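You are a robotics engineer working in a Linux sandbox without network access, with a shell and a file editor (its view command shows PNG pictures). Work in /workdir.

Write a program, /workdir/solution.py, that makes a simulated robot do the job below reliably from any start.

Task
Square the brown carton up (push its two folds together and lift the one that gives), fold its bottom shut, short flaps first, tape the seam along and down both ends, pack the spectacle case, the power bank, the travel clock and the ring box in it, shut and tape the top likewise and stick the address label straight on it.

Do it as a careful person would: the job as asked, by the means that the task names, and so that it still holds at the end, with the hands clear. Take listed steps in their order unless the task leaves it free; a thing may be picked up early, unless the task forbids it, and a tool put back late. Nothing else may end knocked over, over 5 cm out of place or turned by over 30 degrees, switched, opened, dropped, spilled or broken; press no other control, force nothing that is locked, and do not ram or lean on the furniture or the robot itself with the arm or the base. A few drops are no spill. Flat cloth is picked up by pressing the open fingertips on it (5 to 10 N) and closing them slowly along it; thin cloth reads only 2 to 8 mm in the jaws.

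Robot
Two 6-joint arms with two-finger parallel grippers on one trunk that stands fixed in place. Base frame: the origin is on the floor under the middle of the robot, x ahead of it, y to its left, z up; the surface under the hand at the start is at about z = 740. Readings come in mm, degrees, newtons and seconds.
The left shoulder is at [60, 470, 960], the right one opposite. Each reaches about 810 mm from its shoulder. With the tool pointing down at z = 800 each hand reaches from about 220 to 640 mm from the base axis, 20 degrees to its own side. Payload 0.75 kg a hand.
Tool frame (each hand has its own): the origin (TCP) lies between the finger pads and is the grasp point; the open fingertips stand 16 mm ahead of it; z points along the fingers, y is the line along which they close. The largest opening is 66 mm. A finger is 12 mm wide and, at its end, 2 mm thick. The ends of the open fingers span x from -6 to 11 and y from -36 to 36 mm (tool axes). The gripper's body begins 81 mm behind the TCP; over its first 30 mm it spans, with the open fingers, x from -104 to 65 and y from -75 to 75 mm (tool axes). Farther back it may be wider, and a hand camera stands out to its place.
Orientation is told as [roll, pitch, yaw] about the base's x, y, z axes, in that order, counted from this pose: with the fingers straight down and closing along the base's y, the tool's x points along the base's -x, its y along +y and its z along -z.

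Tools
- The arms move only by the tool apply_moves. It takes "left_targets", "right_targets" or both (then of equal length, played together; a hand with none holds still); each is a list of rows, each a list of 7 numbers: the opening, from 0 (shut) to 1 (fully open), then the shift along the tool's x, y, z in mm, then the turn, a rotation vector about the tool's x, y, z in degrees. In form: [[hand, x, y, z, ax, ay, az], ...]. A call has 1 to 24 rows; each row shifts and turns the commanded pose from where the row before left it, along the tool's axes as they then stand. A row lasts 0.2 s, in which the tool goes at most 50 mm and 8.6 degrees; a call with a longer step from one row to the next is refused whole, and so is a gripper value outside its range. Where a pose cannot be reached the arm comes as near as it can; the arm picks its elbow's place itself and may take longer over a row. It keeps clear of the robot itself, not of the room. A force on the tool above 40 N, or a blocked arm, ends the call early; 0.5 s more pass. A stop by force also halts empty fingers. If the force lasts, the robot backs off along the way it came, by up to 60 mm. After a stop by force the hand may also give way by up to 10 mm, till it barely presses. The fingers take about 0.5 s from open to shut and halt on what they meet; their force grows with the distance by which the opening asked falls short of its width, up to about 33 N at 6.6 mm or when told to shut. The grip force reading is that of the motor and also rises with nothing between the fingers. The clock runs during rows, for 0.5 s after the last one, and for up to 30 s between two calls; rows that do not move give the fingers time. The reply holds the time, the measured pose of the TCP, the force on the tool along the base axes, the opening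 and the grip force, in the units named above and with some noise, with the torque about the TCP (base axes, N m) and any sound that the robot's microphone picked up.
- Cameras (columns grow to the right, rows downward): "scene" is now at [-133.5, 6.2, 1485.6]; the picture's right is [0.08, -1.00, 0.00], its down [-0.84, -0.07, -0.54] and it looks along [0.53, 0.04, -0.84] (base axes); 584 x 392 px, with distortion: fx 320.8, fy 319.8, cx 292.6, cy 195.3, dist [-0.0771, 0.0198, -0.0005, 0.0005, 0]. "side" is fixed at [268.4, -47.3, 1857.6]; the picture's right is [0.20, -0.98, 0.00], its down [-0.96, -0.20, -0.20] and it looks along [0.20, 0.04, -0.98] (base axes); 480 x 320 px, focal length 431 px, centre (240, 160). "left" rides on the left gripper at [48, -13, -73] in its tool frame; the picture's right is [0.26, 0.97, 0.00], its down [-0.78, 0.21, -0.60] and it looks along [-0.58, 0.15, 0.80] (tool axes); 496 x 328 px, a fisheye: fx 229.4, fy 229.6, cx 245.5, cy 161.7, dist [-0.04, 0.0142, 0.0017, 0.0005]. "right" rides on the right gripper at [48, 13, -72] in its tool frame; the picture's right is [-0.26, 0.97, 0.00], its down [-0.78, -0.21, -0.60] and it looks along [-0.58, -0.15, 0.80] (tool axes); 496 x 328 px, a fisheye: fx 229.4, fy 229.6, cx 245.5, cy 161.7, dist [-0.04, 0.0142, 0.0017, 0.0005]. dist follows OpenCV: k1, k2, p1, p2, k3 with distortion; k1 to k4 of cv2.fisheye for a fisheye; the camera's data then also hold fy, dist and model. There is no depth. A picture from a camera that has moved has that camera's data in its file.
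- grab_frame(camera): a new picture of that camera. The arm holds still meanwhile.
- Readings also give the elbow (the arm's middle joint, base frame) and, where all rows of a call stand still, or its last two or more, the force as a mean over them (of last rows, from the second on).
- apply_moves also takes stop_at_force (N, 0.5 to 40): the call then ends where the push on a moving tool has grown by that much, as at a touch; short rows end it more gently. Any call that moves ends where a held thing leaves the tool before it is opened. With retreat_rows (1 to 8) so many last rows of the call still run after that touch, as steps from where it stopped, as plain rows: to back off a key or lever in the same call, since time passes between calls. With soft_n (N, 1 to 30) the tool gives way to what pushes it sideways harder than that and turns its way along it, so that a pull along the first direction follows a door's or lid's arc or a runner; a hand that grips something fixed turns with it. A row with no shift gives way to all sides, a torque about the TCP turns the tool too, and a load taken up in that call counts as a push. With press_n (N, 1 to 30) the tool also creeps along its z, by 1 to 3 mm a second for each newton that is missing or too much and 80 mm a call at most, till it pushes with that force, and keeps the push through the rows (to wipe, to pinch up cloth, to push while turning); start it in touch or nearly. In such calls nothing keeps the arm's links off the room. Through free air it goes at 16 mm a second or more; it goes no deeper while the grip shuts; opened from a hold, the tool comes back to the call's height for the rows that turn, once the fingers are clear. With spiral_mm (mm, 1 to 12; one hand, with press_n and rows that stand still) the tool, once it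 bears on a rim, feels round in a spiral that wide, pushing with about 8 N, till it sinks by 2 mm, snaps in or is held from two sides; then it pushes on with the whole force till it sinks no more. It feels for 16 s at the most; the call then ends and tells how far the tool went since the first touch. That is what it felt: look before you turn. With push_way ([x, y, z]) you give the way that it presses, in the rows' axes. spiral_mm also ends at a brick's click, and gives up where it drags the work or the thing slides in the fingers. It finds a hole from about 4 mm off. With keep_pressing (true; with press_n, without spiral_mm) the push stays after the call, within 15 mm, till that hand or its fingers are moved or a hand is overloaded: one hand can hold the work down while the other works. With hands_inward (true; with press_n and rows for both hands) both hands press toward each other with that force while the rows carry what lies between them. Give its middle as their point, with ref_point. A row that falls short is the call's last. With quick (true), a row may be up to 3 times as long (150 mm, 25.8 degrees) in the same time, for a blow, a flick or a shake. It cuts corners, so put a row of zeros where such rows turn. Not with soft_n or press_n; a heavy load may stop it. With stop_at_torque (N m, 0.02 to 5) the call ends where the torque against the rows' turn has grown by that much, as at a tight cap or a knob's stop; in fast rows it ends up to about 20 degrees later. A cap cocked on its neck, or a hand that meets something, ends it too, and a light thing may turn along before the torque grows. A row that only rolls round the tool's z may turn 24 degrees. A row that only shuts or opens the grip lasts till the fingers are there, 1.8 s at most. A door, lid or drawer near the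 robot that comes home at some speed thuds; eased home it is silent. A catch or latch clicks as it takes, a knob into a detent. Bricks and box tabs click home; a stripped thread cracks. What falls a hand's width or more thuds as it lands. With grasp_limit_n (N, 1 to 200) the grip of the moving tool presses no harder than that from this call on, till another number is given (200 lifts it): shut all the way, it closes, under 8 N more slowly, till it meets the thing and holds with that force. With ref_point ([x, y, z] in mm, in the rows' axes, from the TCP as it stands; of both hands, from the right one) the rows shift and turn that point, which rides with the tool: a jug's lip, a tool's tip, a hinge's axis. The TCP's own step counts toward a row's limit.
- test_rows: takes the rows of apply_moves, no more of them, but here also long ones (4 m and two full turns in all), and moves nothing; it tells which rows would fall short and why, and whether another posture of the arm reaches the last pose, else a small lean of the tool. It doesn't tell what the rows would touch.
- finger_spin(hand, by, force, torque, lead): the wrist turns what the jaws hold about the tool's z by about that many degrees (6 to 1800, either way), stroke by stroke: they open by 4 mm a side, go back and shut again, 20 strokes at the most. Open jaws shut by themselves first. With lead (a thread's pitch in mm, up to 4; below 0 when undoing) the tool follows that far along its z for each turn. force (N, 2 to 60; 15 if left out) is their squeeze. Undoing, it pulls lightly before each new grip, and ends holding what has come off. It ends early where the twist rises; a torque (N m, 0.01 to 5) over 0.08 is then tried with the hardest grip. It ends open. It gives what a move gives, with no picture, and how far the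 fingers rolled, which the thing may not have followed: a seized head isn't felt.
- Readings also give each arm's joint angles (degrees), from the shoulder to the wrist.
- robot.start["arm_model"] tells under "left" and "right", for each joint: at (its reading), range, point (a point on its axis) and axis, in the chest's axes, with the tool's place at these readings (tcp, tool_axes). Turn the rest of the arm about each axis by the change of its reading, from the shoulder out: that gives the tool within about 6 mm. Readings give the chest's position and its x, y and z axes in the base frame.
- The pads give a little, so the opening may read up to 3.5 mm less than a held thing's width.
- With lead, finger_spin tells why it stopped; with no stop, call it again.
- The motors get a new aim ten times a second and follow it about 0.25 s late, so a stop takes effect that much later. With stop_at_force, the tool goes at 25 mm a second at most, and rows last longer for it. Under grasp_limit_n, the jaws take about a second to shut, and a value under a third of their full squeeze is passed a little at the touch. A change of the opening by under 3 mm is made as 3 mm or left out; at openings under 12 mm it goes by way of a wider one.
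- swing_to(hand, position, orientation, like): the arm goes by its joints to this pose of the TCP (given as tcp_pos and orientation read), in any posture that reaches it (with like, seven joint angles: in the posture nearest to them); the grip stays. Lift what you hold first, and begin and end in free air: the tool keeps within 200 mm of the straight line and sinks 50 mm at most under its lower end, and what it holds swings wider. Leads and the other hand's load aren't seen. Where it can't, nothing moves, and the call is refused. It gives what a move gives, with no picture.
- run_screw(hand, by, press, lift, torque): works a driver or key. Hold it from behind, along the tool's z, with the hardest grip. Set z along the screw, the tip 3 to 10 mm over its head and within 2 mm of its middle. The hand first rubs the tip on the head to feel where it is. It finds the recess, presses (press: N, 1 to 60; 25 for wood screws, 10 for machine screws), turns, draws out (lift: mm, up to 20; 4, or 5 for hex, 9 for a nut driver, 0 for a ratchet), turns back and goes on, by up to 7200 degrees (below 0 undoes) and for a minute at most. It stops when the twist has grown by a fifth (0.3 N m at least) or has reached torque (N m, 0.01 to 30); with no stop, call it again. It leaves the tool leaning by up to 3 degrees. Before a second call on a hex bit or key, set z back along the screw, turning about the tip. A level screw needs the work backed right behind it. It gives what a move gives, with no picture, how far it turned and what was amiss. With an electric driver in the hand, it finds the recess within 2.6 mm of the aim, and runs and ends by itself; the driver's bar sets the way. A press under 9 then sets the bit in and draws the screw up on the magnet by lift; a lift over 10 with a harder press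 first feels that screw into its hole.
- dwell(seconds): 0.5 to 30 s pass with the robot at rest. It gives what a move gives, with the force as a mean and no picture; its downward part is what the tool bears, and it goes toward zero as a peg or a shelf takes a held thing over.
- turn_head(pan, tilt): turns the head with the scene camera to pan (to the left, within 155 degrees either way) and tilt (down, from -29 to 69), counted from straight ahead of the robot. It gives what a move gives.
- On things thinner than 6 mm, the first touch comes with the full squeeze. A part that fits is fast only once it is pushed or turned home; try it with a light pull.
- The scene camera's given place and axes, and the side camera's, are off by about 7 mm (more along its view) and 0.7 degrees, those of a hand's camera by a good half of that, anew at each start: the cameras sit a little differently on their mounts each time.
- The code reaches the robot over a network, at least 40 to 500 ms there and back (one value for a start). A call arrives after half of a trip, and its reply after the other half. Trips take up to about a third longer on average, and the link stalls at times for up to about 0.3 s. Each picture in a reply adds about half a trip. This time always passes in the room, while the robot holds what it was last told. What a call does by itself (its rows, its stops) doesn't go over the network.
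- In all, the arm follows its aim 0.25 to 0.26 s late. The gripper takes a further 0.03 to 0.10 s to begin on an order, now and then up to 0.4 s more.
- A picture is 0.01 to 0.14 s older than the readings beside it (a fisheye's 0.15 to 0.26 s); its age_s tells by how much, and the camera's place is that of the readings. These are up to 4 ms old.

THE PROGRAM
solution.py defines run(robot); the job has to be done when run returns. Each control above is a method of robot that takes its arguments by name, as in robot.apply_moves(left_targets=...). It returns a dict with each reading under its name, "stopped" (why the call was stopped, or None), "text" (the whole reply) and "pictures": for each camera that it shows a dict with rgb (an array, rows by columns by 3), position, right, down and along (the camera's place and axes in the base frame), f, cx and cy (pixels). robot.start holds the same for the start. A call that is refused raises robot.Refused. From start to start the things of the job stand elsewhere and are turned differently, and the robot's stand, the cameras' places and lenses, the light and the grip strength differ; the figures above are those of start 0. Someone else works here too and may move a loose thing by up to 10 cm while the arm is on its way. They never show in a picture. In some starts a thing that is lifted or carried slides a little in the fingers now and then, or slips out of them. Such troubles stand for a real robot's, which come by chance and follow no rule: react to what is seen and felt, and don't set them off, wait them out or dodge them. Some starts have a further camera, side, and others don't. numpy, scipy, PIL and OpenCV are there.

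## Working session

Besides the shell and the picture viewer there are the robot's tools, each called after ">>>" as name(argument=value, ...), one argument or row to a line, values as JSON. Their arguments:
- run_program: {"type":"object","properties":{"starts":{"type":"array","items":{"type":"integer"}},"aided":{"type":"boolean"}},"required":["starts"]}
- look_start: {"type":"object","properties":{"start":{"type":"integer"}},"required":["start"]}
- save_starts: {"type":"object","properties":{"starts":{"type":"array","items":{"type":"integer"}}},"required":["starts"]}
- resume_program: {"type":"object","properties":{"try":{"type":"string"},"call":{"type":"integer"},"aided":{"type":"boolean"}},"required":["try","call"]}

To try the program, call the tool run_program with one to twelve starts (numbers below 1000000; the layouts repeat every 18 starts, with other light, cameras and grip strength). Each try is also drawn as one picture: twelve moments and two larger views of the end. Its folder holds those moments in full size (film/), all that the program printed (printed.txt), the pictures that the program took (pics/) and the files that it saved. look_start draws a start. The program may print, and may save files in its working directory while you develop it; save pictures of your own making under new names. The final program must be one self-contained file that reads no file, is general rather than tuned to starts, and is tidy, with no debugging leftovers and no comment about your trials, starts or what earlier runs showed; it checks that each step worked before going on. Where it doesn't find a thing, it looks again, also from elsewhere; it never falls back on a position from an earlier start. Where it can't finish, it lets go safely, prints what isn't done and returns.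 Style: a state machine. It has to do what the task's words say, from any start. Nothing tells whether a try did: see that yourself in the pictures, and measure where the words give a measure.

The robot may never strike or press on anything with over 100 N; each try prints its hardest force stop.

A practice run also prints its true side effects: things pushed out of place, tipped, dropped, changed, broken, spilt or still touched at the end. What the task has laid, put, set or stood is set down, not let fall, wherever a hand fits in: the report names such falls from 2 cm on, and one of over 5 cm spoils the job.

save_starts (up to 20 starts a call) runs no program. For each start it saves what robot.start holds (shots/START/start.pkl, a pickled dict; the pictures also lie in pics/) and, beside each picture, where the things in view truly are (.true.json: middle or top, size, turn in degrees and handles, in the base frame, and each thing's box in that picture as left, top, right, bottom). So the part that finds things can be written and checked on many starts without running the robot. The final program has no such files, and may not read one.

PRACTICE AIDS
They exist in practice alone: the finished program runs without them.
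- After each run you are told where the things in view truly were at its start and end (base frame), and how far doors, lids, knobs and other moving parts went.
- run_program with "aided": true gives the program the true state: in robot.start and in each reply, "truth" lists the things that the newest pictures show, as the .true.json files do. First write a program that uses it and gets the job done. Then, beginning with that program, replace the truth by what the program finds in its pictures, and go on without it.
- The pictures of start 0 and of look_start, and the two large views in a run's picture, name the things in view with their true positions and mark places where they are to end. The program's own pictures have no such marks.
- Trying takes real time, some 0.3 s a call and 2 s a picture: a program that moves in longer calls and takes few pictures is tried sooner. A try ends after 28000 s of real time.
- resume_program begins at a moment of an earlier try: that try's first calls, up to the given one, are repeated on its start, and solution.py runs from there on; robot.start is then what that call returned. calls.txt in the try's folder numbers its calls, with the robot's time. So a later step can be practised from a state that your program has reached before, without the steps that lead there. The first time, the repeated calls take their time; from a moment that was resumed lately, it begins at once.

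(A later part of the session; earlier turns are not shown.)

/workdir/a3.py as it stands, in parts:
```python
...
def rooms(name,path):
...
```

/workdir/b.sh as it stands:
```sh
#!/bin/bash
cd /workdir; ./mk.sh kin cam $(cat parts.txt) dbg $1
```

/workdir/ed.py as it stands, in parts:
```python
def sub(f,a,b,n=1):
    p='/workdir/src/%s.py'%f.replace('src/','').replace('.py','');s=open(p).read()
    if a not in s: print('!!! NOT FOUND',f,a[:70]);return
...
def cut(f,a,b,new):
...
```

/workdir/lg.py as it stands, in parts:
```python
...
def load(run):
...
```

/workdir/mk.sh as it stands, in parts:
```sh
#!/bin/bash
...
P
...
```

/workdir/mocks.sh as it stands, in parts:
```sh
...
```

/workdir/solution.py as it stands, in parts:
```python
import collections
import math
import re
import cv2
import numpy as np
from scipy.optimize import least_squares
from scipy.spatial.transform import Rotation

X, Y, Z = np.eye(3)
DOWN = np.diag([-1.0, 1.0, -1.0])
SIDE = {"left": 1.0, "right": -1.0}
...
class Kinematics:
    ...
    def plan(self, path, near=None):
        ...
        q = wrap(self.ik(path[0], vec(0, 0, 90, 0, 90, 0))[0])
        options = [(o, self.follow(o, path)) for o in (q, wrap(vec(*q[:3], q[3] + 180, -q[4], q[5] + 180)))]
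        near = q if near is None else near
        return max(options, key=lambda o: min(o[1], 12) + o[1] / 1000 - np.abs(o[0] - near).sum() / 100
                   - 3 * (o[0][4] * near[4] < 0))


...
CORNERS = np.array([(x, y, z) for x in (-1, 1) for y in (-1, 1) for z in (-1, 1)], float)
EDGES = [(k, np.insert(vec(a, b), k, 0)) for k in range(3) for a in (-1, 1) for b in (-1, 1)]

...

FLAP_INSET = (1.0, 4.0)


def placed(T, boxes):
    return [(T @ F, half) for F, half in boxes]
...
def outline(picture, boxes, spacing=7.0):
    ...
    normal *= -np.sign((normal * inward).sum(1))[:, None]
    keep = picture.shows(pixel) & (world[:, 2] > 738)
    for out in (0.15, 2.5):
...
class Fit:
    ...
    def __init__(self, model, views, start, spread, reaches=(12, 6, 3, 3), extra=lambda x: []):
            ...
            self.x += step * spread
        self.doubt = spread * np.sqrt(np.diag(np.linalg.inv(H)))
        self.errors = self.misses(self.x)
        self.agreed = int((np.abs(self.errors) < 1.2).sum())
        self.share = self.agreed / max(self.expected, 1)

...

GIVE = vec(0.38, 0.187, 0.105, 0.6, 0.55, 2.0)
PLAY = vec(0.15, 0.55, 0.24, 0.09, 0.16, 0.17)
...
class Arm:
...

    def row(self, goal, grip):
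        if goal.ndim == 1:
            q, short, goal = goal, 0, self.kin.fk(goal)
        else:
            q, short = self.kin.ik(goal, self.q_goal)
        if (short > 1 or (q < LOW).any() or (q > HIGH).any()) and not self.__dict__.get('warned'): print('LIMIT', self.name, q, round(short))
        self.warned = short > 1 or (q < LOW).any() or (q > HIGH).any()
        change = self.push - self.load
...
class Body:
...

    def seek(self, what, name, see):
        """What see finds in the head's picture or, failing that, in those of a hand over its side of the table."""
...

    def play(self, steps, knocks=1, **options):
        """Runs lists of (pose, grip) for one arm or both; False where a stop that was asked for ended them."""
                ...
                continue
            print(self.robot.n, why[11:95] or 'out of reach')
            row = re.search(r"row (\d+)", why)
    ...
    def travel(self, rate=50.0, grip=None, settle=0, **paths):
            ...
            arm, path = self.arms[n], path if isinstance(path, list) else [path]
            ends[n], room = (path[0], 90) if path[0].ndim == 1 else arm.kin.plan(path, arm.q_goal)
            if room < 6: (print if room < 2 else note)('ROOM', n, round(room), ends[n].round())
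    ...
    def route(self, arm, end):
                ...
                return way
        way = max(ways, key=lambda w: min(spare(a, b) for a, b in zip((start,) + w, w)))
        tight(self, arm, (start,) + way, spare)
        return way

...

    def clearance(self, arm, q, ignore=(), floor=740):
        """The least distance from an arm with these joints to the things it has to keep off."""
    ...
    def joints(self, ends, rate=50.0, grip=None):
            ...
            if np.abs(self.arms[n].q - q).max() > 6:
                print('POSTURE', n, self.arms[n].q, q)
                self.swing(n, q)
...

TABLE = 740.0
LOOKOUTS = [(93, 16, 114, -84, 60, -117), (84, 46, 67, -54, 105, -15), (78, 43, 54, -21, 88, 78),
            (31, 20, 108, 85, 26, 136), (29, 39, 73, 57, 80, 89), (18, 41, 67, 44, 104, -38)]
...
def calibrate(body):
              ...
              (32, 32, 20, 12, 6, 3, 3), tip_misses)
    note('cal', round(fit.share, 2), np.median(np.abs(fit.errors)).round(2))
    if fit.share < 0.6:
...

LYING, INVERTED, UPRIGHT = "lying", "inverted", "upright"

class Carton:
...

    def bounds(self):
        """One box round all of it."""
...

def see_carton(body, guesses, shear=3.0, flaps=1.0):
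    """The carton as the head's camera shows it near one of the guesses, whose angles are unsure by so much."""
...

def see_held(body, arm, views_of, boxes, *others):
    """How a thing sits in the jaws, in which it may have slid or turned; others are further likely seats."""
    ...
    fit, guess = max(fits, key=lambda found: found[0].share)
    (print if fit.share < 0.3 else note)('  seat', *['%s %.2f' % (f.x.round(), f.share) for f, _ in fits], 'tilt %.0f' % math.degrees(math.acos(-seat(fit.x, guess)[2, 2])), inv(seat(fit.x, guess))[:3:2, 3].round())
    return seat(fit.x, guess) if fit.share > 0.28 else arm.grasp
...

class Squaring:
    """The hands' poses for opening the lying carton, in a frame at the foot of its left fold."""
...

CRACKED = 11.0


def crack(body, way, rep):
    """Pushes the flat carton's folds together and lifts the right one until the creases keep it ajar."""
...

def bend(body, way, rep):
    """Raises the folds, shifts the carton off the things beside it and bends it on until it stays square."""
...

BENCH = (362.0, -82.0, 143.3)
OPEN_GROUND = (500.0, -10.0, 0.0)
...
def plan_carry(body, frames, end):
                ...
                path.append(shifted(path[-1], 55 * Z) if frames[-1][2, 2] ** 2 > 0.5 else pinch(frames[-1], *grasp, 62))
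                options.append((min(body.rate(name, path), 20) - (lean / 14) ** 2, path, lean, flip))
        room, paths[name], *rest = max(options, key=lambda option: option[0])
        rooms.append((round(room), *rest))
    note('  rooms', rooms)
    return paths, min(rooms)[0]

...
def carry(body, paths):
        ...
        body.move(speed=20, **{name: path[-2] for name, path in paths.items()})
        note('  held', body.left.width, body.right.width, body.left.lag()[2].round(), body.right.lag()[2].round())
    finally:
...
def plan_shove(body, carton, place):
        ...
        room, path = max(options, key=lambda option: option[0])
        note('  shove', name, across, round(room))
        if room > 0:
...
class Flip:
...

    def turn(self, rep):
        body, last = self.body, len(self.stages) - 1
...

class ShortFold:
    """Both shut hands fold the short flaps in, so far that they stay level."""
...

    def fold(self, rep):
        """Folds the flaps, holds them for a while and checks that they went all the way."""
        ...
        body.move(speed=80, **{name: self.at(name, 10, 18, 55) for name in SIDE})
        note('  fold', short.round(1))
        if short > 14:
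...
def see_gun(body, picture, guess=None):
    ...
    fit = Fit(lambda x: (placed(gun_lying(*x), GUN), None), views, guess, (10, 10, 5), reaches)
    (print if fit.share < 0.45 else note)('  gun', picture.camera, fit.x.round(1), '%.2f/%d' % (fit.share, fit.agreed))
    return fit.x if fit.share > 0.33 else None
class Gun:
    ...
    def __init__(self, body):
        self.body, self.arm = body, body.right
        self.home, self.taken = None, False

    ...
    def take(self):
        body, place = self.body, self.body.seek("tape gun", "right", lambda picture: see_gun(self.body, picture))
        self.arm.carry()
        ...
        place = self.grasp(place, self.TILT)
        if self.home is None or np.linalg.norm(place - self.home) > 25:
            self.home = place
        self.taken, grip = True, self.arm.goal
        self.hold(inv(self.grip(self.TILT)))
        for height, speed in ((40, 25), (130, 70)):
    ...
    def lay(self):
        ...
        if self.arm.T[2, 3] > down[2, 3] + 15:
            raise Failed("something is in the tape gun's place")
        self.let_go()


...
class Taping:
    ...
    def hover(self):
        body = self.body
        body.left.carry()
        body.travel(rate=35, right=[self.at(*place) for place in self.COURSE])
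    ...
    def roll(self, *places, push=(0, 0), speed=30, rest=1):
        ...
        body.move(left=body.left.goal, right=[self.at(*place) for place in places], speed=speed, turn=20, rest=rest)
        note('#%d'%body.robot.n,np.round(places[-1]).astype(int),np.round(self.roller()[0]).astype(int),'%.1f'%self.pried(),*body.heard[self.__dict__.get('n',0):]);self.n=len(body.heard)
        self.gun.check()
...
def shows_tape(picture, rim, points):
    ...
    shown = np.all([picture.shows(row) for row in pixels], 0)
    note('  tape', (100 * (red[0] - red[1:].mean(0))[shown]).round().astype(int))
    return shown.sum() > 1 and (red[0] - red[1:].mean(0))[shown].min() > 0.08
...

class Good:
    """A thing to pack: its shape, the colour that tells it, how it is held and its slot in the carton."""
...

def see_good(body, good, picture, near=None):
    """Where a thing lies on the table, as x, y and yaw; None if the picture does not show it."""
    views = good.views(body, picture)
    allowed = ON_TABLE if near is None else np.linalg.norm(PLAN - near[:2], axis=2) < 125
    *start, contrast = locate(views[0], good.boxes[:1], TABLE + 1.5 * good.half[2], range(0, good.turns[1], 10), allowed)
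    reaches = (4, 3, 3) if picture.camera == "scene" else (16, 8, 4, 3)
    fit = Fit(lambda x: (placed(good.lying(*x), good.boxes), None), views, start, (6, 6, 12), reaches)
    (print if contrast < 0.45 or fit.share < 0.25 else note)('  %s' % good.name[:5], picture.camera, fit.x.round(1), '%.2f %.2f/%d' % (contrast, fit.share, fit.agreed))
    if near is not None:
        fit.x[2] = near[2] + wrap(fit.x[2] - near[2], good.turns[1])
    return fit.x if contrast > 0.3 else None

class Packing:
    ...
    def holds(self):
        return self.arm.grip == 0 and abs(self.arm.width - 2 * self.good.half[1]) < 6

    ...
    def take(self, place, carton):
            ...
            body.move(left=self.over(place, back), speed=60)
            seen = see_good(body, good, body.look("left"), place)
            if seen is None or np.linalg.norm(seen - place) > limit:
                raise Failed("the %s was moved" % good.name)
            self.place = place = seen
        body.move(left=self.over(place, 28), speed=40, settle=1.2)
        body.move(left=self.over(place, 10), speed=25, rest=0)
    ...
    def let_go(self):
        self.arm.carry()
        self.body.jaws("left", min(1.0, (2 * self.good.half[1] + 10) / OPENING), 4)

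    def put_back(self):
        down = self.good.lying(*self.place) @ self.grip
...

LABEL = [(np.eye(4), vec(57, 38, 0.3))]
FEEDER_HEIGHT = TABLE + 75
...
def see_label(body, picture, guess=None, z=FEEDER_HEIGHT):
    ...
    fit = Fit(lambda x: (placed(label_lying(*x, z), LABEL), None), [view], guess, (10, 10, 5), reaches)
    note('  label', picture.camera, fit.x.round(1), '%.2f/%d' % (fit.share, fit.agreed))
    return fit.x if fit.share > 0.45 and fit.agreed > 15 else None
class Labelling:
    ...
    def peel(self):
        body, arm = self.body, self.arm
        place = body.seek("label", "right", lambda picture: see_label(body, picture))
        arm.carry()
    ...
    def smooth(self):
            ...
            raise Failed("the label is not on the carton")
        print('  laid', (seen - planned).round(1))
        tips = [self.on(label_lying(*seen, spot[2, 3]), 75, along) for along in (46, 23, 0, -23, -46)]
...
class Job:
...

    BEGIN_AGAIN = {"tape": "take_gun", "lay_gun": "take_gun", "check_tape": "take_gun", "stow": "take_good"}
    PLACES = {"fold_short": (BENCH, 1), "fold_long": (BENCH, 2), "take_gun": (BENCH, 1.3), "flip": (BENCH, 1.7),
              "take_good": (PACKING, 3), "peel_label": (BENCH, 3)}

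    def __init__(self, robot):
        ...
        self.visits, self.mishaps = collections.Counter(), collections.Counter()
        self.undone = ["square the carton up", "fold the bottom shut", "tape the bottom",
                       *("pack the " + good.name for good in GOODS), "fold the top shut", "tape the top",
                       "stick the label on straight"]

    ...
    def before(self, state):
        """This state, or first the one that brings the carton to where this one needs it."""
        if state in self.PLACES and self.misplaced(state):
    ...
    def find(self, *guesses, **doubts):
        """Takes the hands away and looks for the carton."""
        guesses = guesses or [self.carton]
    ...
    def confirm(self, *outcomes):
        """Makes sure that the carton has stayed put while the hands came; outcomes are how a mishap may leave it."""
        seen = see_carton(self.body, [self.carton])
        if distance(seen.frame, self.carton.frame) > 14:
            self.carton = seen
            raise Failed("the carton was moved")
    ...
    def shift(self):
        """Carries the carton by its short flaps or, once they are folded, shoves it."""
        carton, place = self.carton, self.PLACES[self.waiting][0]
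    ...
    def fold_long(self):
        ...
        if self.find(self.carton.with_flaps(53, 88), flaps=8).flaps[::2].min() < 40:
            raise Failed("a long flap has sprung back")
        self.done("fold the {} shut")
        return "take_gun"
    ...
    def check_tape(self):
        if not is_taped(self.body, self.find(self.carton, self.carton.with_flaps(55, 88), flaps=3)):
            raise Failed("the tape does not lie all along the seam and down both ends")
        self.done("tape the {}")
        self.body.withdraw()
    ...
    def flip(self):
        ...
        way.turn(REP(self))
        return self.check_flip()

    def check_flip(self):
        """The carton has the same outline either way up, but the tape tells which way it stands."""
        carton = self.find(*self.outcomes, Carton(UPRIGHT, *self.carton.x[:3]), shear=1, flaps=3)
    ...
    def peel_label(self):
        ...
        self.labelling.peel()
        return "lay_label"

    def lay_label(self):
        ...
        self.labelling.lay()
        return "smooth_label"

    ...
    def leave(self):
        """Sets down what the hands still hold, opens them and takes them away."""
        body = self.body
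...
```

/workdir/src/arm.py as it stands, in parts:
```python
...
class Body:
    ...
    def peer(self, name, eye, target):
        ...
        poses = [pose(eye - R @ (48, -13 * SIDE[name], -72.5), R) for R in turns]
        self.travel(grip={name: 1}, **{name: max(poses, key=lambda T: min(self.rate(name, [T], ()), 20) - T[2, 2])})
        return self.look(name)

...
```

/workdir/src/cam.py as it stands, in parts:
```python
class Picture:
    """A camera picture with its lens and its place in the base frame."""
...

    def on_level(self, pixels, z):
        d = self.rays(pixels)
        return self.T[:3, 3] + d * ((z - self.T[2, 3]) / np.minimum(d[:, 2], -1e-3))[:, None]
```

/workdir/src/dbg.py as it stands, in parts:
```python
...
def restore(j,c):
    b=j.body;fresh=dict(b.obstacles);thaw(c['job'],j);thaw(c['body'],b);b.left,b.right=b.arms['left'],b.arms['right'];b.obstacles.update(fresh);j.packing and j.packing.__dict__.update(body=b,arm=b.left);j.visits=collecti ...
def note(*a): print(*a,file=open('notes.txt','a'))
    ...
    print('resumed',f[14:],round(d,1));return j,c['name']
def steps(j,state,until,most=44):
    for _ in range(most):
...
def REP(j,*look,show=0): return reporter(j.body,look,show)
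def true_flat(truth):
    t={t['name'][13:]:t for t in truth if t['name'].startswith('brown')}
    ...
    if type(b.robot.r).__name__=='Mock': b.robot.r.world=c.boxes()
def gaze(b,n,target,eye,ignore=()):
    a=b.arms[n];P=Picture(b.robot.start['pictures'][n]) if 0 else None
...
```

```bash
cd /workdir && python3 tl2.py 099_start72 099_start73 099_start74 099_start75 099_start76 099_start77 099_start81 099_start83 099_start84 099_start85 099_start87 099_start88 | cut -c1-210; grep -h "  tape" runs/099_*/notes.txt | tr -d '[]' | awk '{m=99;for(i=2;i<=NF;i++)if($i<m)m=$i;printf "%s ",m}'; echo; grep -h "  fold" runs/099_*/notes.txt | awk '{printf "%s ",$2}'; echo; grep -h "  press" runs/099_*/notes.txt | awk '{printf "%s/%s ",$2,$3}'
```

```text
72 L-40 0.2 1.4 1.4 1.6r 1.6r c-114 c-107 c-109r t23rr t21rrrr t12 62:0.2 0.2r 0.8r 1.6 1.6 1.6r 1.6 1.6 1.6s
72 L-40 0.4r 1.6 1.6rsr 1.6r 1.6r c-123 c-101r c-104 t22rr t21rrr t9 62:0.0 0.2 1.2r 1.6 1.6 1.6r 1.6sr 1.6s
73 L-40 0.0 0.5 1.1 1.1r 1.1r 1.1r c-113 c-115r t16rr t15rrrr t12 62:0.0 0.0 1.1r 1.1 1.1 1.1r 1.1 1.1 1.1s
73 L-40 0.0r 1.1r 1.4rsr 1.4r 1.4r c-112 c-114r t15rrr t4rrr t10 62:0.0 0.0 0.5r 1.1 1.1 1.4r 1.4sr 1.4 1.4s
74 L-40 0.0 0.2 0.3 0.5r 0.9r 0.9r c-114 c-116r t16rr t16rrrr t14 62:0.0 0.0r 0.5r 1.3 1.3 1.3r 1.3 1.3 1.3s
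74 L-40 0.0r 0.3 0.9sr 0.9r 1.1r c-114 c-117r t15rrr t8rrr t12 62:0.0 0.0 0.3r 1.3 1.3 1.3r 1.3sr 1.3 1.3s
75 L-40 0.0 0.1 0.5 0.9r 1.0r 1.0r c-115 c-117r t16rr t14rrrr t11 62:0.0 0.0r 0.6r 1.2 1.2 1.2r 1.2 1.2 1.2s
75 L-40 0.0r 1.0 1.1sr 1.1r c-113 c-115r t15rrr t8rrr t13 62:0.0 0.0 0.4r 1.3 1.3 1.3r 1.3sr 1.3 1.3s
76 L-31 0.0 1.2 1.2 1.2r 1.2r 1.2r c-113 c-115r t16rrr t11rrr t12 62:0.0 0.0 0.9r 1.2 1.2 1.2r 1.2 1.2 1.2s
76 L-40 0.0r 1.2 1.2r 1.2sr 1.2r 1.2r c-112 c-113r t15rrr t7rrr t12 62:0.0 0.0 1.2r 1.2 1.2 1.2r 1.2sr 1.2 1.2s
77 L-40 0.0 1.0 1.2 1.2r 1.2r c-112 c-114r t15rr t7rrrr t10 62:0.0 0.0 0.4r 1.0 1.0 1.2r 1.2 1.2 1.2s
77 L-40 0.0r 0.2 1.0 1.0sr 1.2r c-114 c-117r t14rrr t7rrr t13 62:0.0 0.0 0.4r 1.2 1.2 1.2 1.2rsr 1.2 1.2s
81 L-40 0.0 0.0 0.3 0.9 0.9r 0.9r c-112 c-114r t16rr t15rrrr t12 62:0.0 0.0 0.6r 1.2 1.2 1.2r 1.2 1.2s
81 L-40 0.0r 0.6 1.2sr 1.2r 1.2r c-111 c-113r t14rrr t4rrr t11 62:0.0 0.0r 0.3r 0.6 0.9 1.2r 1.2sr 1.2 1.2s
83 L-34 0.0 0.5 1.3 1.3r 1.3r 1.3r c-114 c-117r t14rr t7rrrr t10 62:0.0 0.0 0.7r 1.1 1.1 1.1r 1.1 1.3 1.3s
83 L-40 0.2r 1.1r 1.1sr 1.1r 1.1r c-113 c-115r t14rrr t7rrr t12 62:0.0 0.0 0.9r 1.1 1.1 1.1r 1.3sr 1.3 1.3s
84 L-40 0.2 0.8 1.4 1.4r 1.4r 1.6r c-116 c-111 c-112r t15rr t16rrrr t12 62:0.2 0.2 1.6r 2.2 2.2 2.2 2.2r 2.2s
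84 L-40 0.0r r 1.4r 1.7sr 1.7r 1.7r c-113 c-116r t15rrr t9rrr t12 62:0.0 0.0 1.2r 1.7 1.7 1.7r 1.7sr 1.7s
85 L-40 0.0 0.3 0.7 1.2r 1.2r 1.2r c-115 c-116r t15rr t14rrrr t14 62:0.0 0.0 1.2r 1.4 1.4 1.4r 1.6 1.6s
85 L-40 0.0r 1.4 1.4sr 1.4r 1.4r c-113 c-114r t14rrr t5rrr t11 62:0.0 0.0 0.7r 1.4 1.4 1.4 1.4rsr 1.4 1.4s
87 L-40 0.0 0.3 0.7 1.0r 1.1r 1.1r c-114 c-116r t16rr t15rrrr t15 62:0.0 0.0r 0.8r 1.2 1.2 1.2r 1.2 1.2s
87 L-40 0.0r 1.1 1.2sr 1.2r 1.2r c-113 c-115r t15rrr t5rrr t10 62:0.0 0.0 0.4r 1.0 1.0 1.0r 1.0sr 1.0 1.1s
88 L-40 0.0r 0.5 1.3 1.3 1.3r 1.3r c-112 c-114r t16rrr t16rrr t12 62:0.0 0.0 0.7r 1.3 1.5 1.5r 1.5 1.5 1.5s
88 L-40 0.2r 1.5 1.5sr 1.7r 1.7r c-111 c-112r t16rrr t7rrr t13 62:0.0 0.0 0.7r 1.3 1.5 1.5r 1.5sr 1.5 1.5s
19 19 20 -6 19 15 22 19 18 22 -6 19 17 23 20 19 20 -6 20 19 24 21 19 21 -5 20 19 25 20 19 21 -6 20 17 23 20 18 22 -4 20 18 21 21 21 22 -5 21 21 22 20 20 20 -6 19 18 19 20 17 20 -5 19 15 22 19 18 19 -6 18 17 22 21 19 21 -5 20 18 20 19 15 21 -6 19 14 19 
0.0 5.0 4.7 4.2 0.5 5.0 4.7 4.5 1.5 4.7 4.2 4.0 0.1 3.9 3.8 3.3 0.3 5.0 3.7 4.5 0.7 5.7 4.1 4.8 1.8 5.0 6.4 4.6 0.6 4.9 4.7 4.0 0.1 5.1 5.7 4.7 0.3 6.0 5.3 5.5 1.0 4.6 4.0 4.0 0.9 6.3 6.6 5.9 
-7.0/10.0 -7.0/9.0 -7.0/9.0 -7.0/8.0 -7.0/11.0 -6.0/6.0 -6.0/9.0 -6.0/10.0 -6.0/5.0 -6.0/7.0 -8.0/11.0 -8.0/10.0 -8.0/13.0 -8.0/11.0 -8.0/10.0 -7.0/10.0 -7.0/11.0 -7.0/12.0 -7.0/14.0 -7.0/12.0 -7.0/8.0 -7.0/5.0 -7.0/10.0 -7.0/8.0 -7.0/10.0 -6.0/9.0 -6.0/9.0 -6.0/7.0 -5.0/11.0 -5.0/7.0 -7.0/9.0 -7.0/9.0 -7.0/11.0 -7.0/11.0 -7.0/10.0 -7.0/9.0 -7.0/10.0 -7.0/12.0 -7.0/10.0 -7.0/7.0 -7.0/12.0 -7.0/11.0 -7.0/11.0 -8.0/11.0 -7.0/8.0 -7.0/10.0 -7.0/11.0 -7.0/10.0 -6.0/12.0 -7.0/7.0 -7.0/11.0 -7.0/6.0 -7.0/7.0 -7.0/5.0 -6.0/11.0 -6.0/8.0 -7.0/11.0 -7.0/10.0 -7.0/7.0 -7.0/6.0 
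```

```bash
cd /workdir && cat > m2.py <<'EOF'
from vis import *
import sys
tiles=[]
for s in sys.argv[2:]:
    R=Replay(sys.argv[1]+'_start'+s);row=[]
    for f in sorted(glob.glob(R.dir+'/k_check_tape_*.pkl'),key=lambda f:int(f[:-4].split('_')[-1])):
        c=pickle.load(open(f,'rb'));restore(R.j,c);n=c['n']
        k=[k for k,i in enumerate(R.grabs) if R.log[i][0]>n and R.log[i][2]['camera']=='right'][0]
        for kk,cam,x in((k-1,'scene',1),(k,'right',-1)):
            P=R.use(kk).look(cam);rim=R.j.carton.rim
            # unfold: 60 mm of the top and 95 mm of the wall
            v=np.arange(-60,95,1.);u=np.arange(-50,50,1.)
            pts=np.array([[(x*(124+min(a,0)),b,2-max(a,0)) for b in u] for a in v])
            row.append((255*(sample(P.rgb,P.project(apply(rim,pts)))/255.)**.7).astype('uint8')[...,::-1])
    t=np.hstack(row[:4]);t=cv2.copyMakeBorder(t,0,8,0,14,0);cv2.putText(t,s,(2,12),0,.45,(255,255,255));tiles.append(t)
while len(tiles)%3: tiles.append(0*tiles[0])
cv2.imwrite('v/f.png',np.vstack([np.hstack(tiles[i:i+3]) for i in range(0,len(tiles),3)]))
EOF
python3 m2.py 099 72 73 74 75 76 77 81 83 84 85 87 88
```

```text
(no output)
```

View /workdir/v/f.png

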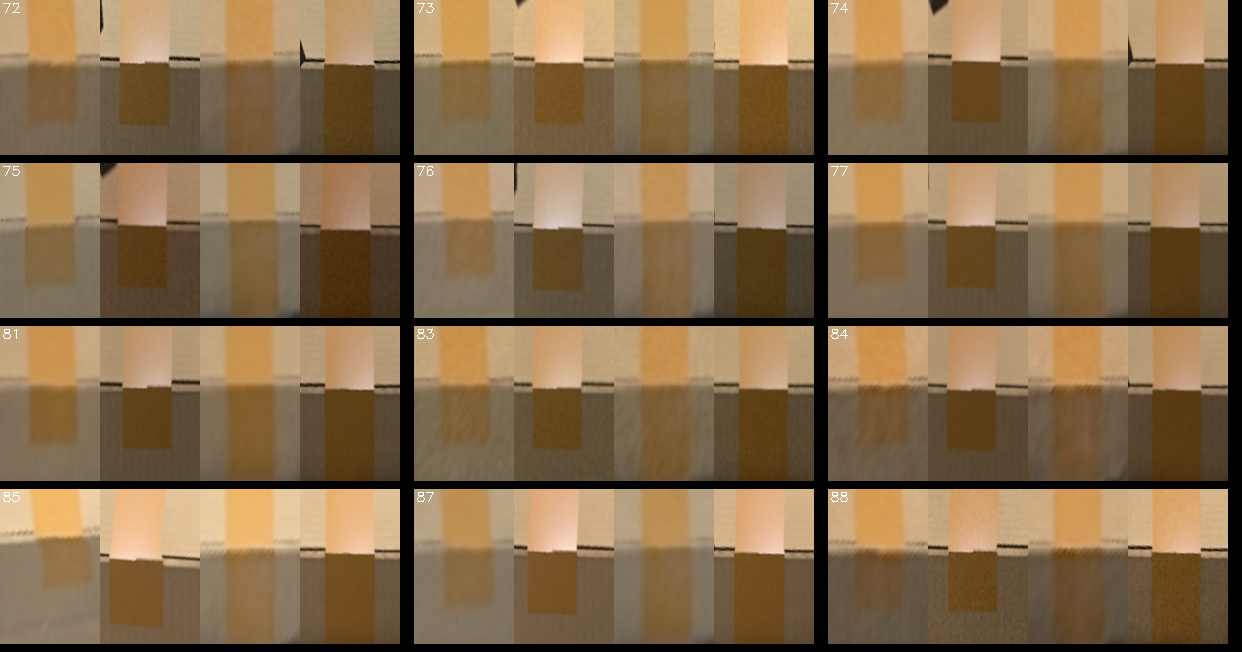

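```bash
cd /workdir && cat > /tmp/p3.py <<'EOF'
from ed import sub,cut
import re
def drop(f,*marks):
    p='src/%s.py'%f;L=open(p).read().split('\n')
    for m in marks:
        hit=[i for i,l in enumerate(L) if m in l];assert len(hit)==1,(f,m,hit);del L[hit[0]]
    open(p,'w').write('\n'.join(L))
def tails(f):
    p='src/%s.py'%f;s=open(p).read();s=re.sub(r'; (rep|note)\(.*','',s);open(p,'w').write(s)
# kin, cam
sub('kin','''import collections
import math
import re
import cv2
import numpy as np
from scipy.optimize import least_squares
from scipy.spatial.transform import Rotation

X, Y, Z = np.eye(3)
''','''"""Squares a flat carton up, shuts and tapes its bottom, packs it, shuts and tapes its top and labels it.

Lengths are in mm, angles in degrees and forces in N; a pose is a 4 x 4 matrix in the base frame.
The state machine is the class Job at the end of the file.
"""
import collections
import math
import re

import cv2
import numpy as np
from scipy.spatial.transform import Rotation

# ---- Geometry and kinematics ----

X, Y, Z = np.eye(3)
TABLE = 740.0
''')
sub('cal','''TABLE = 740.0
''','''# ---- Calibration on the flat carton ----

''')
sub('cam','class Picture:','''# ---- Fitting models to pictures ----

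class Picture:''')
s=open('src/cam.py').read();open('src/cam.py','w').write(s[:s.index('\n    def on_level')])
sub('see','''

FLAP_INSET = (1.0, 4.0)
''','')
sub('see','''EDGES = [''','''FLAP_INSET = (1.0, 4.0)
EDGES = [''')
sub('see','world[:, 2] > 738','world[:, 2] > TABLE - 2')
sub('see','''        self.doubt = spread * np.sqrt(np.diag(np.linalg.inv(H)))
        self.errors = self.misses(self.x)
        self.agreed = int((np.abs(self.errors) < 1.2).sum())
''','''        self.agreed = int((np.abs(self.misses(self.x)) < 1.2).sum())
''')
# arm
drop('arm',"print('LIMIT'","self.warned = ","print(self.robot.n, why","('ROOM'","tight(self","print('POSTURE'")
sub('arm','GIVE = vec','''# ---- The arms ----

# For each joint: its sag for a N m, and its dead band without load and for a N m more.
GIVE = vec''')
sub('arm','''    def row(self, goal, grip):
        if goal.ndim == 1:
            q, short, goal = goal, 0, self.kin.fk(goal)
        else:
            q, short = self.kin.ik(goal, self.q_goal)
''','''    def row(self, goal, grip):
        """The row that takes the arm to a pose, or to six joint angles, and makes it exert its push there."""
        q, goal = (goal, self.kin.fk(goal)) if goal.ndim == 1 else (self.kin.ik(goal, self.q_goal)[0], goal)
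''')
sub('arm','''ends[n], room = (path[0], 90) if path[0].ndim == 1 else arm.kin.plan(path, arm.q_goal)''','''ends[n] = path[0] if path[0].ndim == 1 else arm.kin.plan(path, arm.q_goal)[0]''')
sub('arm','''        way = max(ways, key=lambda w: min(spare(a, b) for a, b in zip((start,) + w, w)))
        return way
''','''        return max(ways, key=lambda w: min(spare(a, b) for a, b in zip((start,) + w, w)))
''')
sub('arm','floor=740','floor=TABLE')
cut('arm','    def seek(','    def play(','''    def seek(self, what, see, name, lookouts=None):
        """What see finds in the head's picture or else in a hand's, taken from lookouts or over its own side."""
        found = see(self.look("scene"))
        own_side = [(vec(x, y * SIDE[name], 1180), vec(x + 120, y * SIDE[name], TABLE))
                    for x, y in ((300, 380), (420, 250), (420, 480))]
        for eye, target in lookouts or own_side:
            if found is None:
                found = see(self.peer(name, eye, target))
                self.withdraw(name)
        if found is None:
            raise Failed("the %s is not in sight" % what)
        return found

''')
# cal
drop('cal',"note('cal'")
# carton
sub('carton','LYING, INVERTED','''# ---- The carton and what the hands hold ----

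LYING, INVERTED''')
cut('carton','def see_carton','def see_held','''def see_carton(body, picture, guesses, shear=3.0, flaps=1.0, least=0.45):
    """The carton as a picture shows it near one of the guesses, whose angles are unsure by so much, or None."""
    view, fits = card_view(body, picture), []
    for guess in guesses:
        start = guess.x + np.r_[search(view, guess.boxes(), guess.middle, 110, 27), np.zeros(5)]
        fits.append((Fit(lambda x: (Carton(guess.stance, *x).boxes(), None), [view], start,
                         [15, 15, 5, shear] + [flaps] * 4, (8, 5, 3, 3)), guess.stance))
    fit, stance = max(fits, key=lambda found: found[0].share)
    return Carton(stance, *fit.x) if fit.share > least else None


''')
drop('carton',"('  seat'")
sub('carton','''    def bounds(self):''','''    def footprint(self):
        """The part of the grid PLAN that it stands on."""
        return (np.abs((PLAN - self.middle[:2]) @ self.frame[:2, :2]) < (120, 85)).all(2)

    def bounds(self):''')
# square
tails('square')
sub('square','class Squaring:','''# ---- Squaring the carton up ----

CRACKED = 11.0


class Squaring:''')
sub('square','''CRACKED = 11.0


def crack(body, way, rep)''','def crack(body, way)')
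sub('square','def bend(body, way, rep)','def bend(body, way)')
# carry
tails('carry')
drop('carry',"note('  rooms'","note('  held'","note('  shove'")
sub('carry','BENCH = (','''# ---- Moving and turning the carton ----

# Where it is put (x, y, yaw): within both arms' reach for folding and taping, for standing up and for packing.
BENCH = (''')
sub('carry',''', path, lean, flip))
        room, paths[name], *rest = max(options, key=lambda option: option[0])
        rooms.append((round(room), *rest))
''',''', path))
        room, paths[name] = max(options, key=lambda option: option[0])
        rooms.append(round(room))
''')
sub('carry','min(rooms)[0]','min(rooms)')
sub('carry','def turn(self, rep)','def turn(self)')
# fold
tails('fold');drop('fold',"note('  fold'")
sub('fold','def fold(self, rep)','def fold(self)')
sub('fold','class ShortFold:','''# ---- Folding the flaps ----

class ShortFold:''')
# gun
tails('gun');drop('gun',"('  gun', picture")
sub('gun','GUN = (','''# ---- Taping ----

GUN = (''')
sub('gun','''body.seek("tape gun", "right", lambda picture: see_gun(self.body, picture))''','''body.seek("tape gun", lambda picture: see_gun(body, picture), "right")''')
sub('gun','''        body, place = self.body, self.body.seek(''','''        body = self.body
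        place = body.seek(''')
sub('gun','self.home, self.taken = None, False','self.home, self.taken, self.away = None, False, False')
sub('gun','''        if self.home is None or np.linalg.norm(place - self.home) > 25:
            self.home = place
        self.taken, grip = True, self.arm.goal
''','''        if self.home is None or not self.away and np.linalg.norm(place - self.home) > 25:
            self.home = place
        self.taken, self.away, grip = True, True, self.arm.goal
''')
sub('gun','''tape gun's place")
        self.let_go()''','''tape gun's place")
        self.away = False
        self.let_go()''')
# tape
drop('tape',"note('#%d'","note('  tape'")
# goods
drop('goods',"print if contrast")
sub('goods','class Good:','''# ---- Packing ----

class Good:''')
sub('goods','''def see_good(body, good, picture, near=None):
    """Where a thing lies on the table, as x, y and yaw; None if the picture does not show it."""
    views = good.views(body, picture)
    allowed = ON_TABLE if near is None else np.linalg.norm(PLAN - near[:2], axis=2) < 125
    *start, contrast = locate(views[0], good.boxes[:1], TABLE + 1.5 * good.half[2], range(0, good.turns[1], 10), allowed)
''','''def see_good(body, good, picture, area):
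    """Where a thing lies in an area of the grid PLAN, as x, y and yaw; None if the picture does not show it."""
    views, yaws = good.views(body, picture), range(0, good.turns[1], 10)
    *start, contrast = locate(views[0], good.boxes[:1], TABLE + 1.5 * good.half[2], yaws, area)
''')
sub('goods','''    if near is not None:
        fit.x[2] = near[2] + wrap(fit.x[2] - near[2], good.turns[1])
''','')
sub('goods','''            seen = see_good(body, good, body.look("left"), place)
            if seen is None or np.linalg.norm(seen - place) > limit:
                raise Failed("the %s was moved" % good.name)
            self.place = place = seen
''','''            seen = see_good(body, good, body.look("left"), np.linalg.norm(PLAN - place[:2], axis=2) < 125)
            if seen is not None:
                seen[2] = place[2] + wrap(seen[2] - place[2], good.turns[1])
            if seen is None or np.linalg.norm(seen - place) > limit:
                raise Failed("the %s was moved" % good.name)
            self.place = place = seen
''')
sub('goods','abs(self.arm.width - 2 * self.good.half[1]) < 6','np.abs(self.arm.width - 2 * self.good.half).min() < 6')
sub('goods','(2 * self.good.half[1] + 10) / OPENING','(max(self.arm.width, 2 * self.good.half[1]) + 10) / OPENING')
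sub('goods','''    def put_back(self):''','''    def fell_into(self, carton):
        picture = self.body.peer("left", shifted(carton.rim, (0, 30, 330))[:3, 3], carton.middle)
        return see_good(self.body, self.good, picture, carton.footprint()) is not None

    def put_back(self):''')
# label
tails('label');drop('label',"note('  label'","print('  laid'")
sub('label','LABEL = [','''# ---- Labelling ----

LABEL = [''')
sub('label','''body.seek("label", "right", lambda picture: see_label(body, picture))''','''body.seek("label", lambda picture: see_label(body, picture), "right")''')
EOF
python3 /tmp/p3.py && cat > src/job.py <<'EOF'
# ---- The state machine ----

class Job:
    """Each state is a method that does one step, checks it and names the next state."""

    BEGIN_AGAIN = {"tape": "take_gun", "lay_gun": "take_gun", "check_tape": "take_gun", "stow": "take_good"}
    # Where a state needs the carton, and how exactly, in the steps of Carton.off.
    PLACES = {"fold_short": (BENCH, 1), "fold_long": (BENCH, 2), "take_gun": (BENCH, 1.3), "flip": (BENCH, 1.7),
              "take_good": (PACKING, 3), "peel_label": (BENCH, 3)}

    def __init__(self, robot):
        self.body = Body(robot)
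        self.gun = Gun(self.body)
        self.carton = self.found = self.packing = self.labelling = self.waiting = None
        self.taped, self.unpacked, self.outcomes = False, list(GOODS), []
        self.visits, self.mishaps = collections.Counter(), collections.Counter()
        self.shifts = self.alarms = 0
        self.undone = ["square the carton up", "fold the bottom shut", "tape the bottom",
                       *("pack the " + good.name for good in GOODS), "fold the top shut", "tape the top",
                       "stick the label on straight"]

    def may_try(self, state):
        return state is not None and self.mishaps[state] < 4 and self.visits[state] < 12

    def enter(self, state):
        """This state, or first the one that brings the carton to where this one needs it."""
        if state in self.PLACES and self.misplaced(state) and self.shifts < 5:
            self.waiting, state = state, "shift"
        self.shifts = self.shifts + 1 if state == "shift" else 0
        self.visits[state] += 1
        return state

    def misplaced(self, state):
        place, slack = self.PLACES[state]
        return self.carton.off(place) > slack

    def done(self, step):
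        side = "bottom" if self.carton.stance == INVERTED else "top"
        self.undone = [other for other in self.undone if other != step.format(side)]

    def note_carton(self, carton):
        self.carton, self.body.obstacles["carton"] = carton, carton.bounds()

    def find(self, *guesses, **doubts):
        """Takes the hands away and looks for the carton."""
        body, guesses = self.body, guesses or [self.carton]
        body.obstacles["carton"], middle = guesses[0].bounds(), guesses[0].middle
        body.withdraw()
        lookouts = [(vec(middle[0] + x, middle[1] + y, 1230), middle) for x, y in ((-80, 260), (40, 120))]
        self.note_carton(body.seek("carton", lambda view: see_carton(body, view, guesses, **doubts), "left", lookouts))
        self.outcomes = []
        return self.carton

    def confirm(self, *outcomes, within=14):
        """Makes sure that the carton has stayed put while the hands came; outcomes are how a mishap may leave it.

        The arms hide a part of it, so each alarm in a row widens the tolerance.
        """
        seen = see_carton(self.body, self.body.look("scene"), [self.carton], least=0.25)
        if seen is None or distance(seen.frame, self.carton.frame) > within + 5 * self.alarms:
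            self.alarms += 1
            self.note_carton(seen or self.carton)
            raise Failed("the carton seems to have been moved")
        self.outcomes, self.alarms = outcomes, 0

    def move_carton(self, frames, end, result, least_room=-math.inf):
        paths, room = plan_carry(self.body, frames, end)
        if room < least_room:
            return False
        self.body.travel(grip=1, **paths)
        self.confirm(result, Carton(result.stance, *(result.x + self.carton.x)[:4] / 2))
        carry(self.body, paths)
        self.find(result, shear=5)
        return True

    def packed(self):
        self.done("pack the " + self.unpacked.pop(0).name)
        self.find()
        return "take_good" if self.unpacked else "fold_short"

    # The states.

    def start(self):
        body = self.body
        pan, tilt = ((0, 50), (0, 58), (12, 58), (-12, 58))[self.mishaps["start"]]
        body.robot.turn_head(pan=pan, tilt=tilt)
        body.obstacles["table"] = pose((500, 0, TABLE + 30)), vec(500, 700, 60)
        body.joints({name: REST for name in SIDE})
        for name in SIDE:
            body.swing(name, REST)
        flat = Carton(LYING, *calibrate(body), 2)
        del body.obstacles["table"]
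        self.found = self.find(flat)
        return "square"

    def square(self):
        carton = self.carton
        if carton.shear > 78:
            self.done("square the carton up")
            return "stand"
        way = Squaring(self.body, carton, self.found, self.visits["square"] - 1)
        way.hover()
        self.confirm(*(way.carton(angle, way.slide(angle)) for angle in range(2, 100, 15)))
        result = (crack if way.flat else bend)(self.body, way)
        self.find(*map(result.sheared, (0, -10, 10)), shear=12)
        return "square"

    def stand(self):
        """Stands the carton bottom up; where the hands have no room for that, they first take it to open ground."""
        carton = self.carton
        if carton.stance == INVERTED:
            return "fold_short"
        least_room = 12 if np.linalg.norm(carton.x[:3] - OPEN_GROUND) > 25 else -math.inf
        if not self.move_carton(stand_frames(carton, STAND), -1, Carton(INVERTED, *STAND, 90), least_room):
            self.move_carton(slide_frames(carton, OPEN_GROUND), -1, Carton(LYING, *OPEN_GROUND, carton.shear))
        return "stand"

    def shift(self):
        """Carries the carton by its short flaps or, once they are folded, shoves it."""
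        carton, place = self.carton, self.PLACES[self.waiting][0]
        result = Carton(carton.stance, *place, *carton.x[3:])
        if carton.flaps[1::2].max() < 20:
            self.move_carton(slide_frames(carton, place), 1, result)
        else:
            paths = plan_shove(self.body, carton, place)
            self.body.travel(grip=1, **paths)
            self.confirm(result)
            shove(self.body, paths)
            self.find(result, carton)
        return self.waiting

    def fold_short(self):
        way = ShortFold(self.body, self.carton)
        way.hover()
        self.confirm(*(self.carton.with_flaps(0, angle) for angle in (30, 60, 87)))
        way.fold()
        self.find(self.carton.with_flaps(0, 87), flaps=3)
        return "fold_long"

    def fold_long(self):
        way = LongFold(self.body, self.carton)
        way.hover()
        self.confirm(*(self.carton.with_flaps(angle, 88) for angle in (25, 53)))
        way.fold()
        if self.find(self.carton.with_flaps(53, 88), flaps=8).flaps[::2].min() < 40:
            raise Failed("a long flap has sprung back")
        self.done("fold the {} shut")
        return "take_gun"

    def take_gun(self):
        self.gun.take()
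        return "lay_gun" if self.taped else "tape"

    def tape(self):
        way = Taping(self.body, self.carton, self.gun)
        way.hover()
        self.confirm(*(self.carton.with_flaps(angle, 90) for angle in (70, 90)))
        way.tape()
        self.taped = True
        self.note_carton(self.carton.with_flaps(90, 90))
        self.body.withdraw("left")
        return "lay_gun"

    def lay_gun(self):
        self.gun.lay()
        taped, self.taped = self.taped, False
        if taped:
            return "check_tape"
        self.find(self.carton, *self.outcomes, flaps=8)
        return "take_gun"

    def check_tape(self):
        if not is_taped(self.body, self.find(self.carton, self.carton.with_flaps(55, 88), flaps=3)):
            raise Failed("the tape does not lie all along the seam and down both ends")
        self.done("tape the {}")
        self.body.withdraw()
        return "flip" if self.carton.stance == INVERTED else "peel_label"

    def flip(self):
        way = Flip(self.body, self.carton)
        way.hover()
        self.confirm(Carton(UPRIGHT, *PACKING))
        way.turn()
        return "check_flip"

    def check_flip(self):
        """The carton has the same outline either way up, but the tape tells which way it stands."""
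        carton = self.find(*self.outcomes, Carton(UPRIGHT, *self.carton.x[:3]), shear=1, flaps=3)
        unturned = Carton(INVERTED, *carton.x[:4]).with_flaps(90, 90)
        if not shows_tape(self.body.look("scene"), unturned.rim, SEAM):
            return "take_good"
        self.note_carton(unturned)
        return "flip"

    def take_good(self):
        body, (good, *others) = self.body, self.unpacked
        picture, area = body.look("scene"), ON_TABLE & ~self.carton.footprint()
        for other in others:
            place = see_good(body, other, picture, area)
            if place is not None:
                body.obstacles[other.name] = other.lying(*place), other.half
        try:
            place = body.seek(good.name, lambda view: see_good(body, good, view, area), "left")
        except Failed:
            if self.packing and self.packing.good is good and self.packing.fell_into(self.carton):
                return self.packed()
            raise
        body.obstacles[good.name] = good.lying(*place), good.half
        self.packing = Packing(body, good)
        self.packing.take(place, self.carton)
        del body.obstacles[good.name]
        return "stow"

    def stow(self):
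        self.packing.hover(self.carton)
        self.confirm()
        self.packing.set_down(self.carton)
        return self.packed()

    def peel_label(self):
        self.labelling = Labelling(self.body)
        self.labelling.peel()
        return "lay_label"

    def lay_label(self):
        self.labelling.hover(self.carton)
        self.confirm(within=25)
        self.labelling.lay()
        return "smooth_label"

    def smooth_label(self):
        if self.labelling.smooth() < 6:
            self.done("stick the label on straight")
        return None

    # When a step has gone wrong.

    def recover(self, state):
        """Frees the hands, finds the carton anew and names the state to go on with."""
        body = self.body
        body.back_off()
        if self.gun.holds():
            body.withdraw("left")
            return "lay_gun"
        if state == "lay_label" and body.right.held:
            self.find()
            return state
        if state == "stow" and self.packing.holds():
            self.find()
            if not self.misplaced("take_good"):
                return state
            self.packing.put_back()
        for name, arm in body.arms.items():
            arm.carry()
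            body.jaws(name, 1)
        if state in ("flip", "check_flip"):
            return "check_flip"
        if state != "start":
            self.find(self.carton, *self.outcomes, shear=12 if state == "square" else 3, flaps=6)
        return self.waiting if state == "shift" else self.BEGIN_AGAIN.get(state, state)

    def leave(self):
        """Sets down what the hands still hold, opens them and takes them away."""
        body = self.body
        body.back_off()
        try:
            if self.gun.holds():
                self.gun.lay()
            if self.packing and self.packing.holds():
                self.packing.put_back()
        finally:
            for name, arm in body.arms.items():
                if arm.held:
                    body.move(stop_at_force=15, speed=20, **{name: shifted(arm.goal, (TABLE - arm.goal[2, 3]) * Z)})
                arm.carry()
                body.jaws(name, 1)
            body.back_off()
            body.withdraw()
EOF
cat > src/main.py <<'EOF'
def run(robot):
    job, state, troubled = Job(robot), "start", False
    while job.may_try(state):
        try:
            if troubled:
                state, troubled = job.recover(state), False
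            state = job.enter(state)
            state = getattr(job, state)()
        except Exception as trouble:
            print("%s: %s" % (state, trouble))
            job.mishaps[state] += 1
            troubled = True
    try:
        job.leave()
    except Exception as trouble:
        print("while letting go: %s" % trouble)
    print("not done: " + ", ".join(job.undone) if job.undone else "all done")
EOF
./mk.sh kin cam $(cat parts.txt) main; grep -n "note(\|print\|rep(\|REP\|world(\|tight(\|warned\|; " solution.py | grep -v '"""' | cut -c1-150; awk 'length>120{print FILENAME":"FNR": "length}' solution.py | wc -l; python3 -m pyflakes solution.py 2>&1 | head; wc -l solution.py
```

```text
3:Lengths are in mm, angles in degrees and forces in N; a pose is a 4 x 4 matrix in the base frame.
320:    return cv2.remap(image, pixels[..., 0], pixels[..., 1], cv2.INTER_LINEAR, borderMode=cv2.BORDER_REPLICATE)
950:    def footprint(self):
1710:        return see_good(self.body, self.good, picture, carton.footprint()) is not None
2022:        picture, area = body.look("scene"), ON_TABLE & ~self.carton.footprint()
2115:            print("%s: %s" % (state, trouble))
2121:        print("while letting go: %s" % trouble)
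2122:    print("not done: " + ", ".join(job.undone) if job.undone else "all done")
4
python3.13: No module named pyflakes
2122 solution.py
```

```bash
cd /workdir && cat > /tmp/p4.py <<'EOF'
from ed import sub,cut
sub('job','''    BEGIN_AGAIN = {"tape": "take_gun", "lay_gun": "take_gun", "check_tape": "take_gun", "stow": "take_good"}
''','''    # The state to go on with when one has gone wrong and the hands are empty.
    GO_ON_WITH = {"tape": "take_gun", "lay_gun": "take_gun", "check_tape": "take_gun", "stow": "take_good",
                  "lay_label": "smooth_label"}
''')
sub('job','self.BEGIN_AGAIN','self.GO_ON_WITH')
sub('arm','''        self.travel(grip={name: 1}, **{name: max(poses, key=lambda T: min(self.rate(name, [T], ()), 20) - T[2, 2])})
''','''        best = max(poses, key=lambda T: min(self.rate(name, [T], ()), 20) - T[2, 2])
        self.travel(grip=None if self.arms[name].held else 1, **{name: best})
''')
sub('dbg','''j.gun.__dict__.update(body=b,arm=b.right);''','''j.gun.__dict__.update(body=b,arm=b.right);j.gun.__dict__.setdefault('away',j.gun.taken);''')
cut('dbg','def steps(','def true_flat','''def wrap_method(cls,name,before=None,after=None):
    f=getattr(cls,name)
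    def g(s,*a,**k):
        before and before(s,*a,**k);r=f(s,*a,**k);after and after(s,r,*a,**k);return r
    setattr(cls,name,g)
wrap_method(Job,'find',lambda j,*g,**k:world(j.body,(g or [j.carton])[0]),lambda j,r,*a,**k:note('  see',r.stance,*r.x.round().astype(int)))
wrap_method(Fit,'__init__',None,lambda f,r,*a,**k:note('    fit',f.views[0][0].camera,f.x[:4].round(1),'%.2f/%d'%(f.share,f.agreed)))
def roll_note(s,r,*places,**k):
    b=s.body;note('#%d'%b.robot.n,np.round(places[-1]).astype(int),np.round(s.roller()[0]).astype(int),'%.1f'%s.pried(),*b.heard[s.__dict__.get('n',0):]);s.n=len(b.heard)
wrap_method(Taping,'roll',None,roll_note)
def loop(job,state,until='',hook=None):
    troubled=False
    while job.may_try(state) and state not in until.split():
        try:
            if troubled: state,troubled=job.recover(state),False
            state=job.enter(state);hook and hook(state)
            state=getattr(job,state)();save(job,state)
        except (Failed,job.body.robot.Refused) as e:
            print('FAILED %s: %s'%(state,e),job.body.robot.n);job.mishaps[state]+=1;troubled=True
    return state
''')
s=open('src/dbg.py').read();open('src/dbg.py','w').write(s[:s.index('def gaze')])
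open('src/whole.py','w').write('''def run(robot):
    job,state=begin(robot);loop(job,state);job.leave();print(job.undone or 'done')
''')
EOF
python3 /tmp/p4.py; cat > fin.sh <<'EOF'
#!/bin/bash
cd /workdir; ./mk.sh kin cam $(cat parts.txt) main
EOF
chmod +x fin.sh
cat > src/e49.py <<'EOF'
def run(robot):
    j,state=begin(robot);b=j.body;dropped=set()
    def hook(s):
        g=j.unpacked[0].name
        if s=='stow' and g not in dropped:
            dropped.add(g)
            if g=='ring box':
                j.packing.hover(j.carton);b.move(left=j.packing.way_down(j.carton)[2],speed=45)
            else: b.move(left=shifted(b.left.goal,35*Z))
            b.play({'left':[(b.left.goal,1)]*3});b.play({'left':[(b.left.goal,0)]*4});print('dropped',g,b.robot.n)
    # the head's camera is blind once: the carton has to be found from elsewhere
    real=see_carton;blind=[1]
    def see(body,picture,*a,**k):
        if blind and picture.camera=='scene': blind.pop();return None
        return real(body,picture,*a,**k)
    globals()['see_carton']=see;print(j.carton.x.round(),j.find().x.round())
    print(loop(j,state,'fold_short',hook),j.undone)
EOF
./b.sh whole; time ./mocks.sh 9 4; ls runs/099_start75/k_take_good*
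```

```text
-- 9
done
mock done t=1265 calls=599
-- 4
done
mock done t=1186 calls=557
runs/099_start75/k_take_good_313.pkl
runs/099_start75/k_take_good_352.pkl
runs/099_start75/k_take_good_389.pkl
runs/099_start75/k_take_good_424.pkl
real	4m6.056s
user	6m28.991s
sys	0m43.898s
```

```bash
cd /workdir && ./b.sh e49
```

```text
(no output)
```

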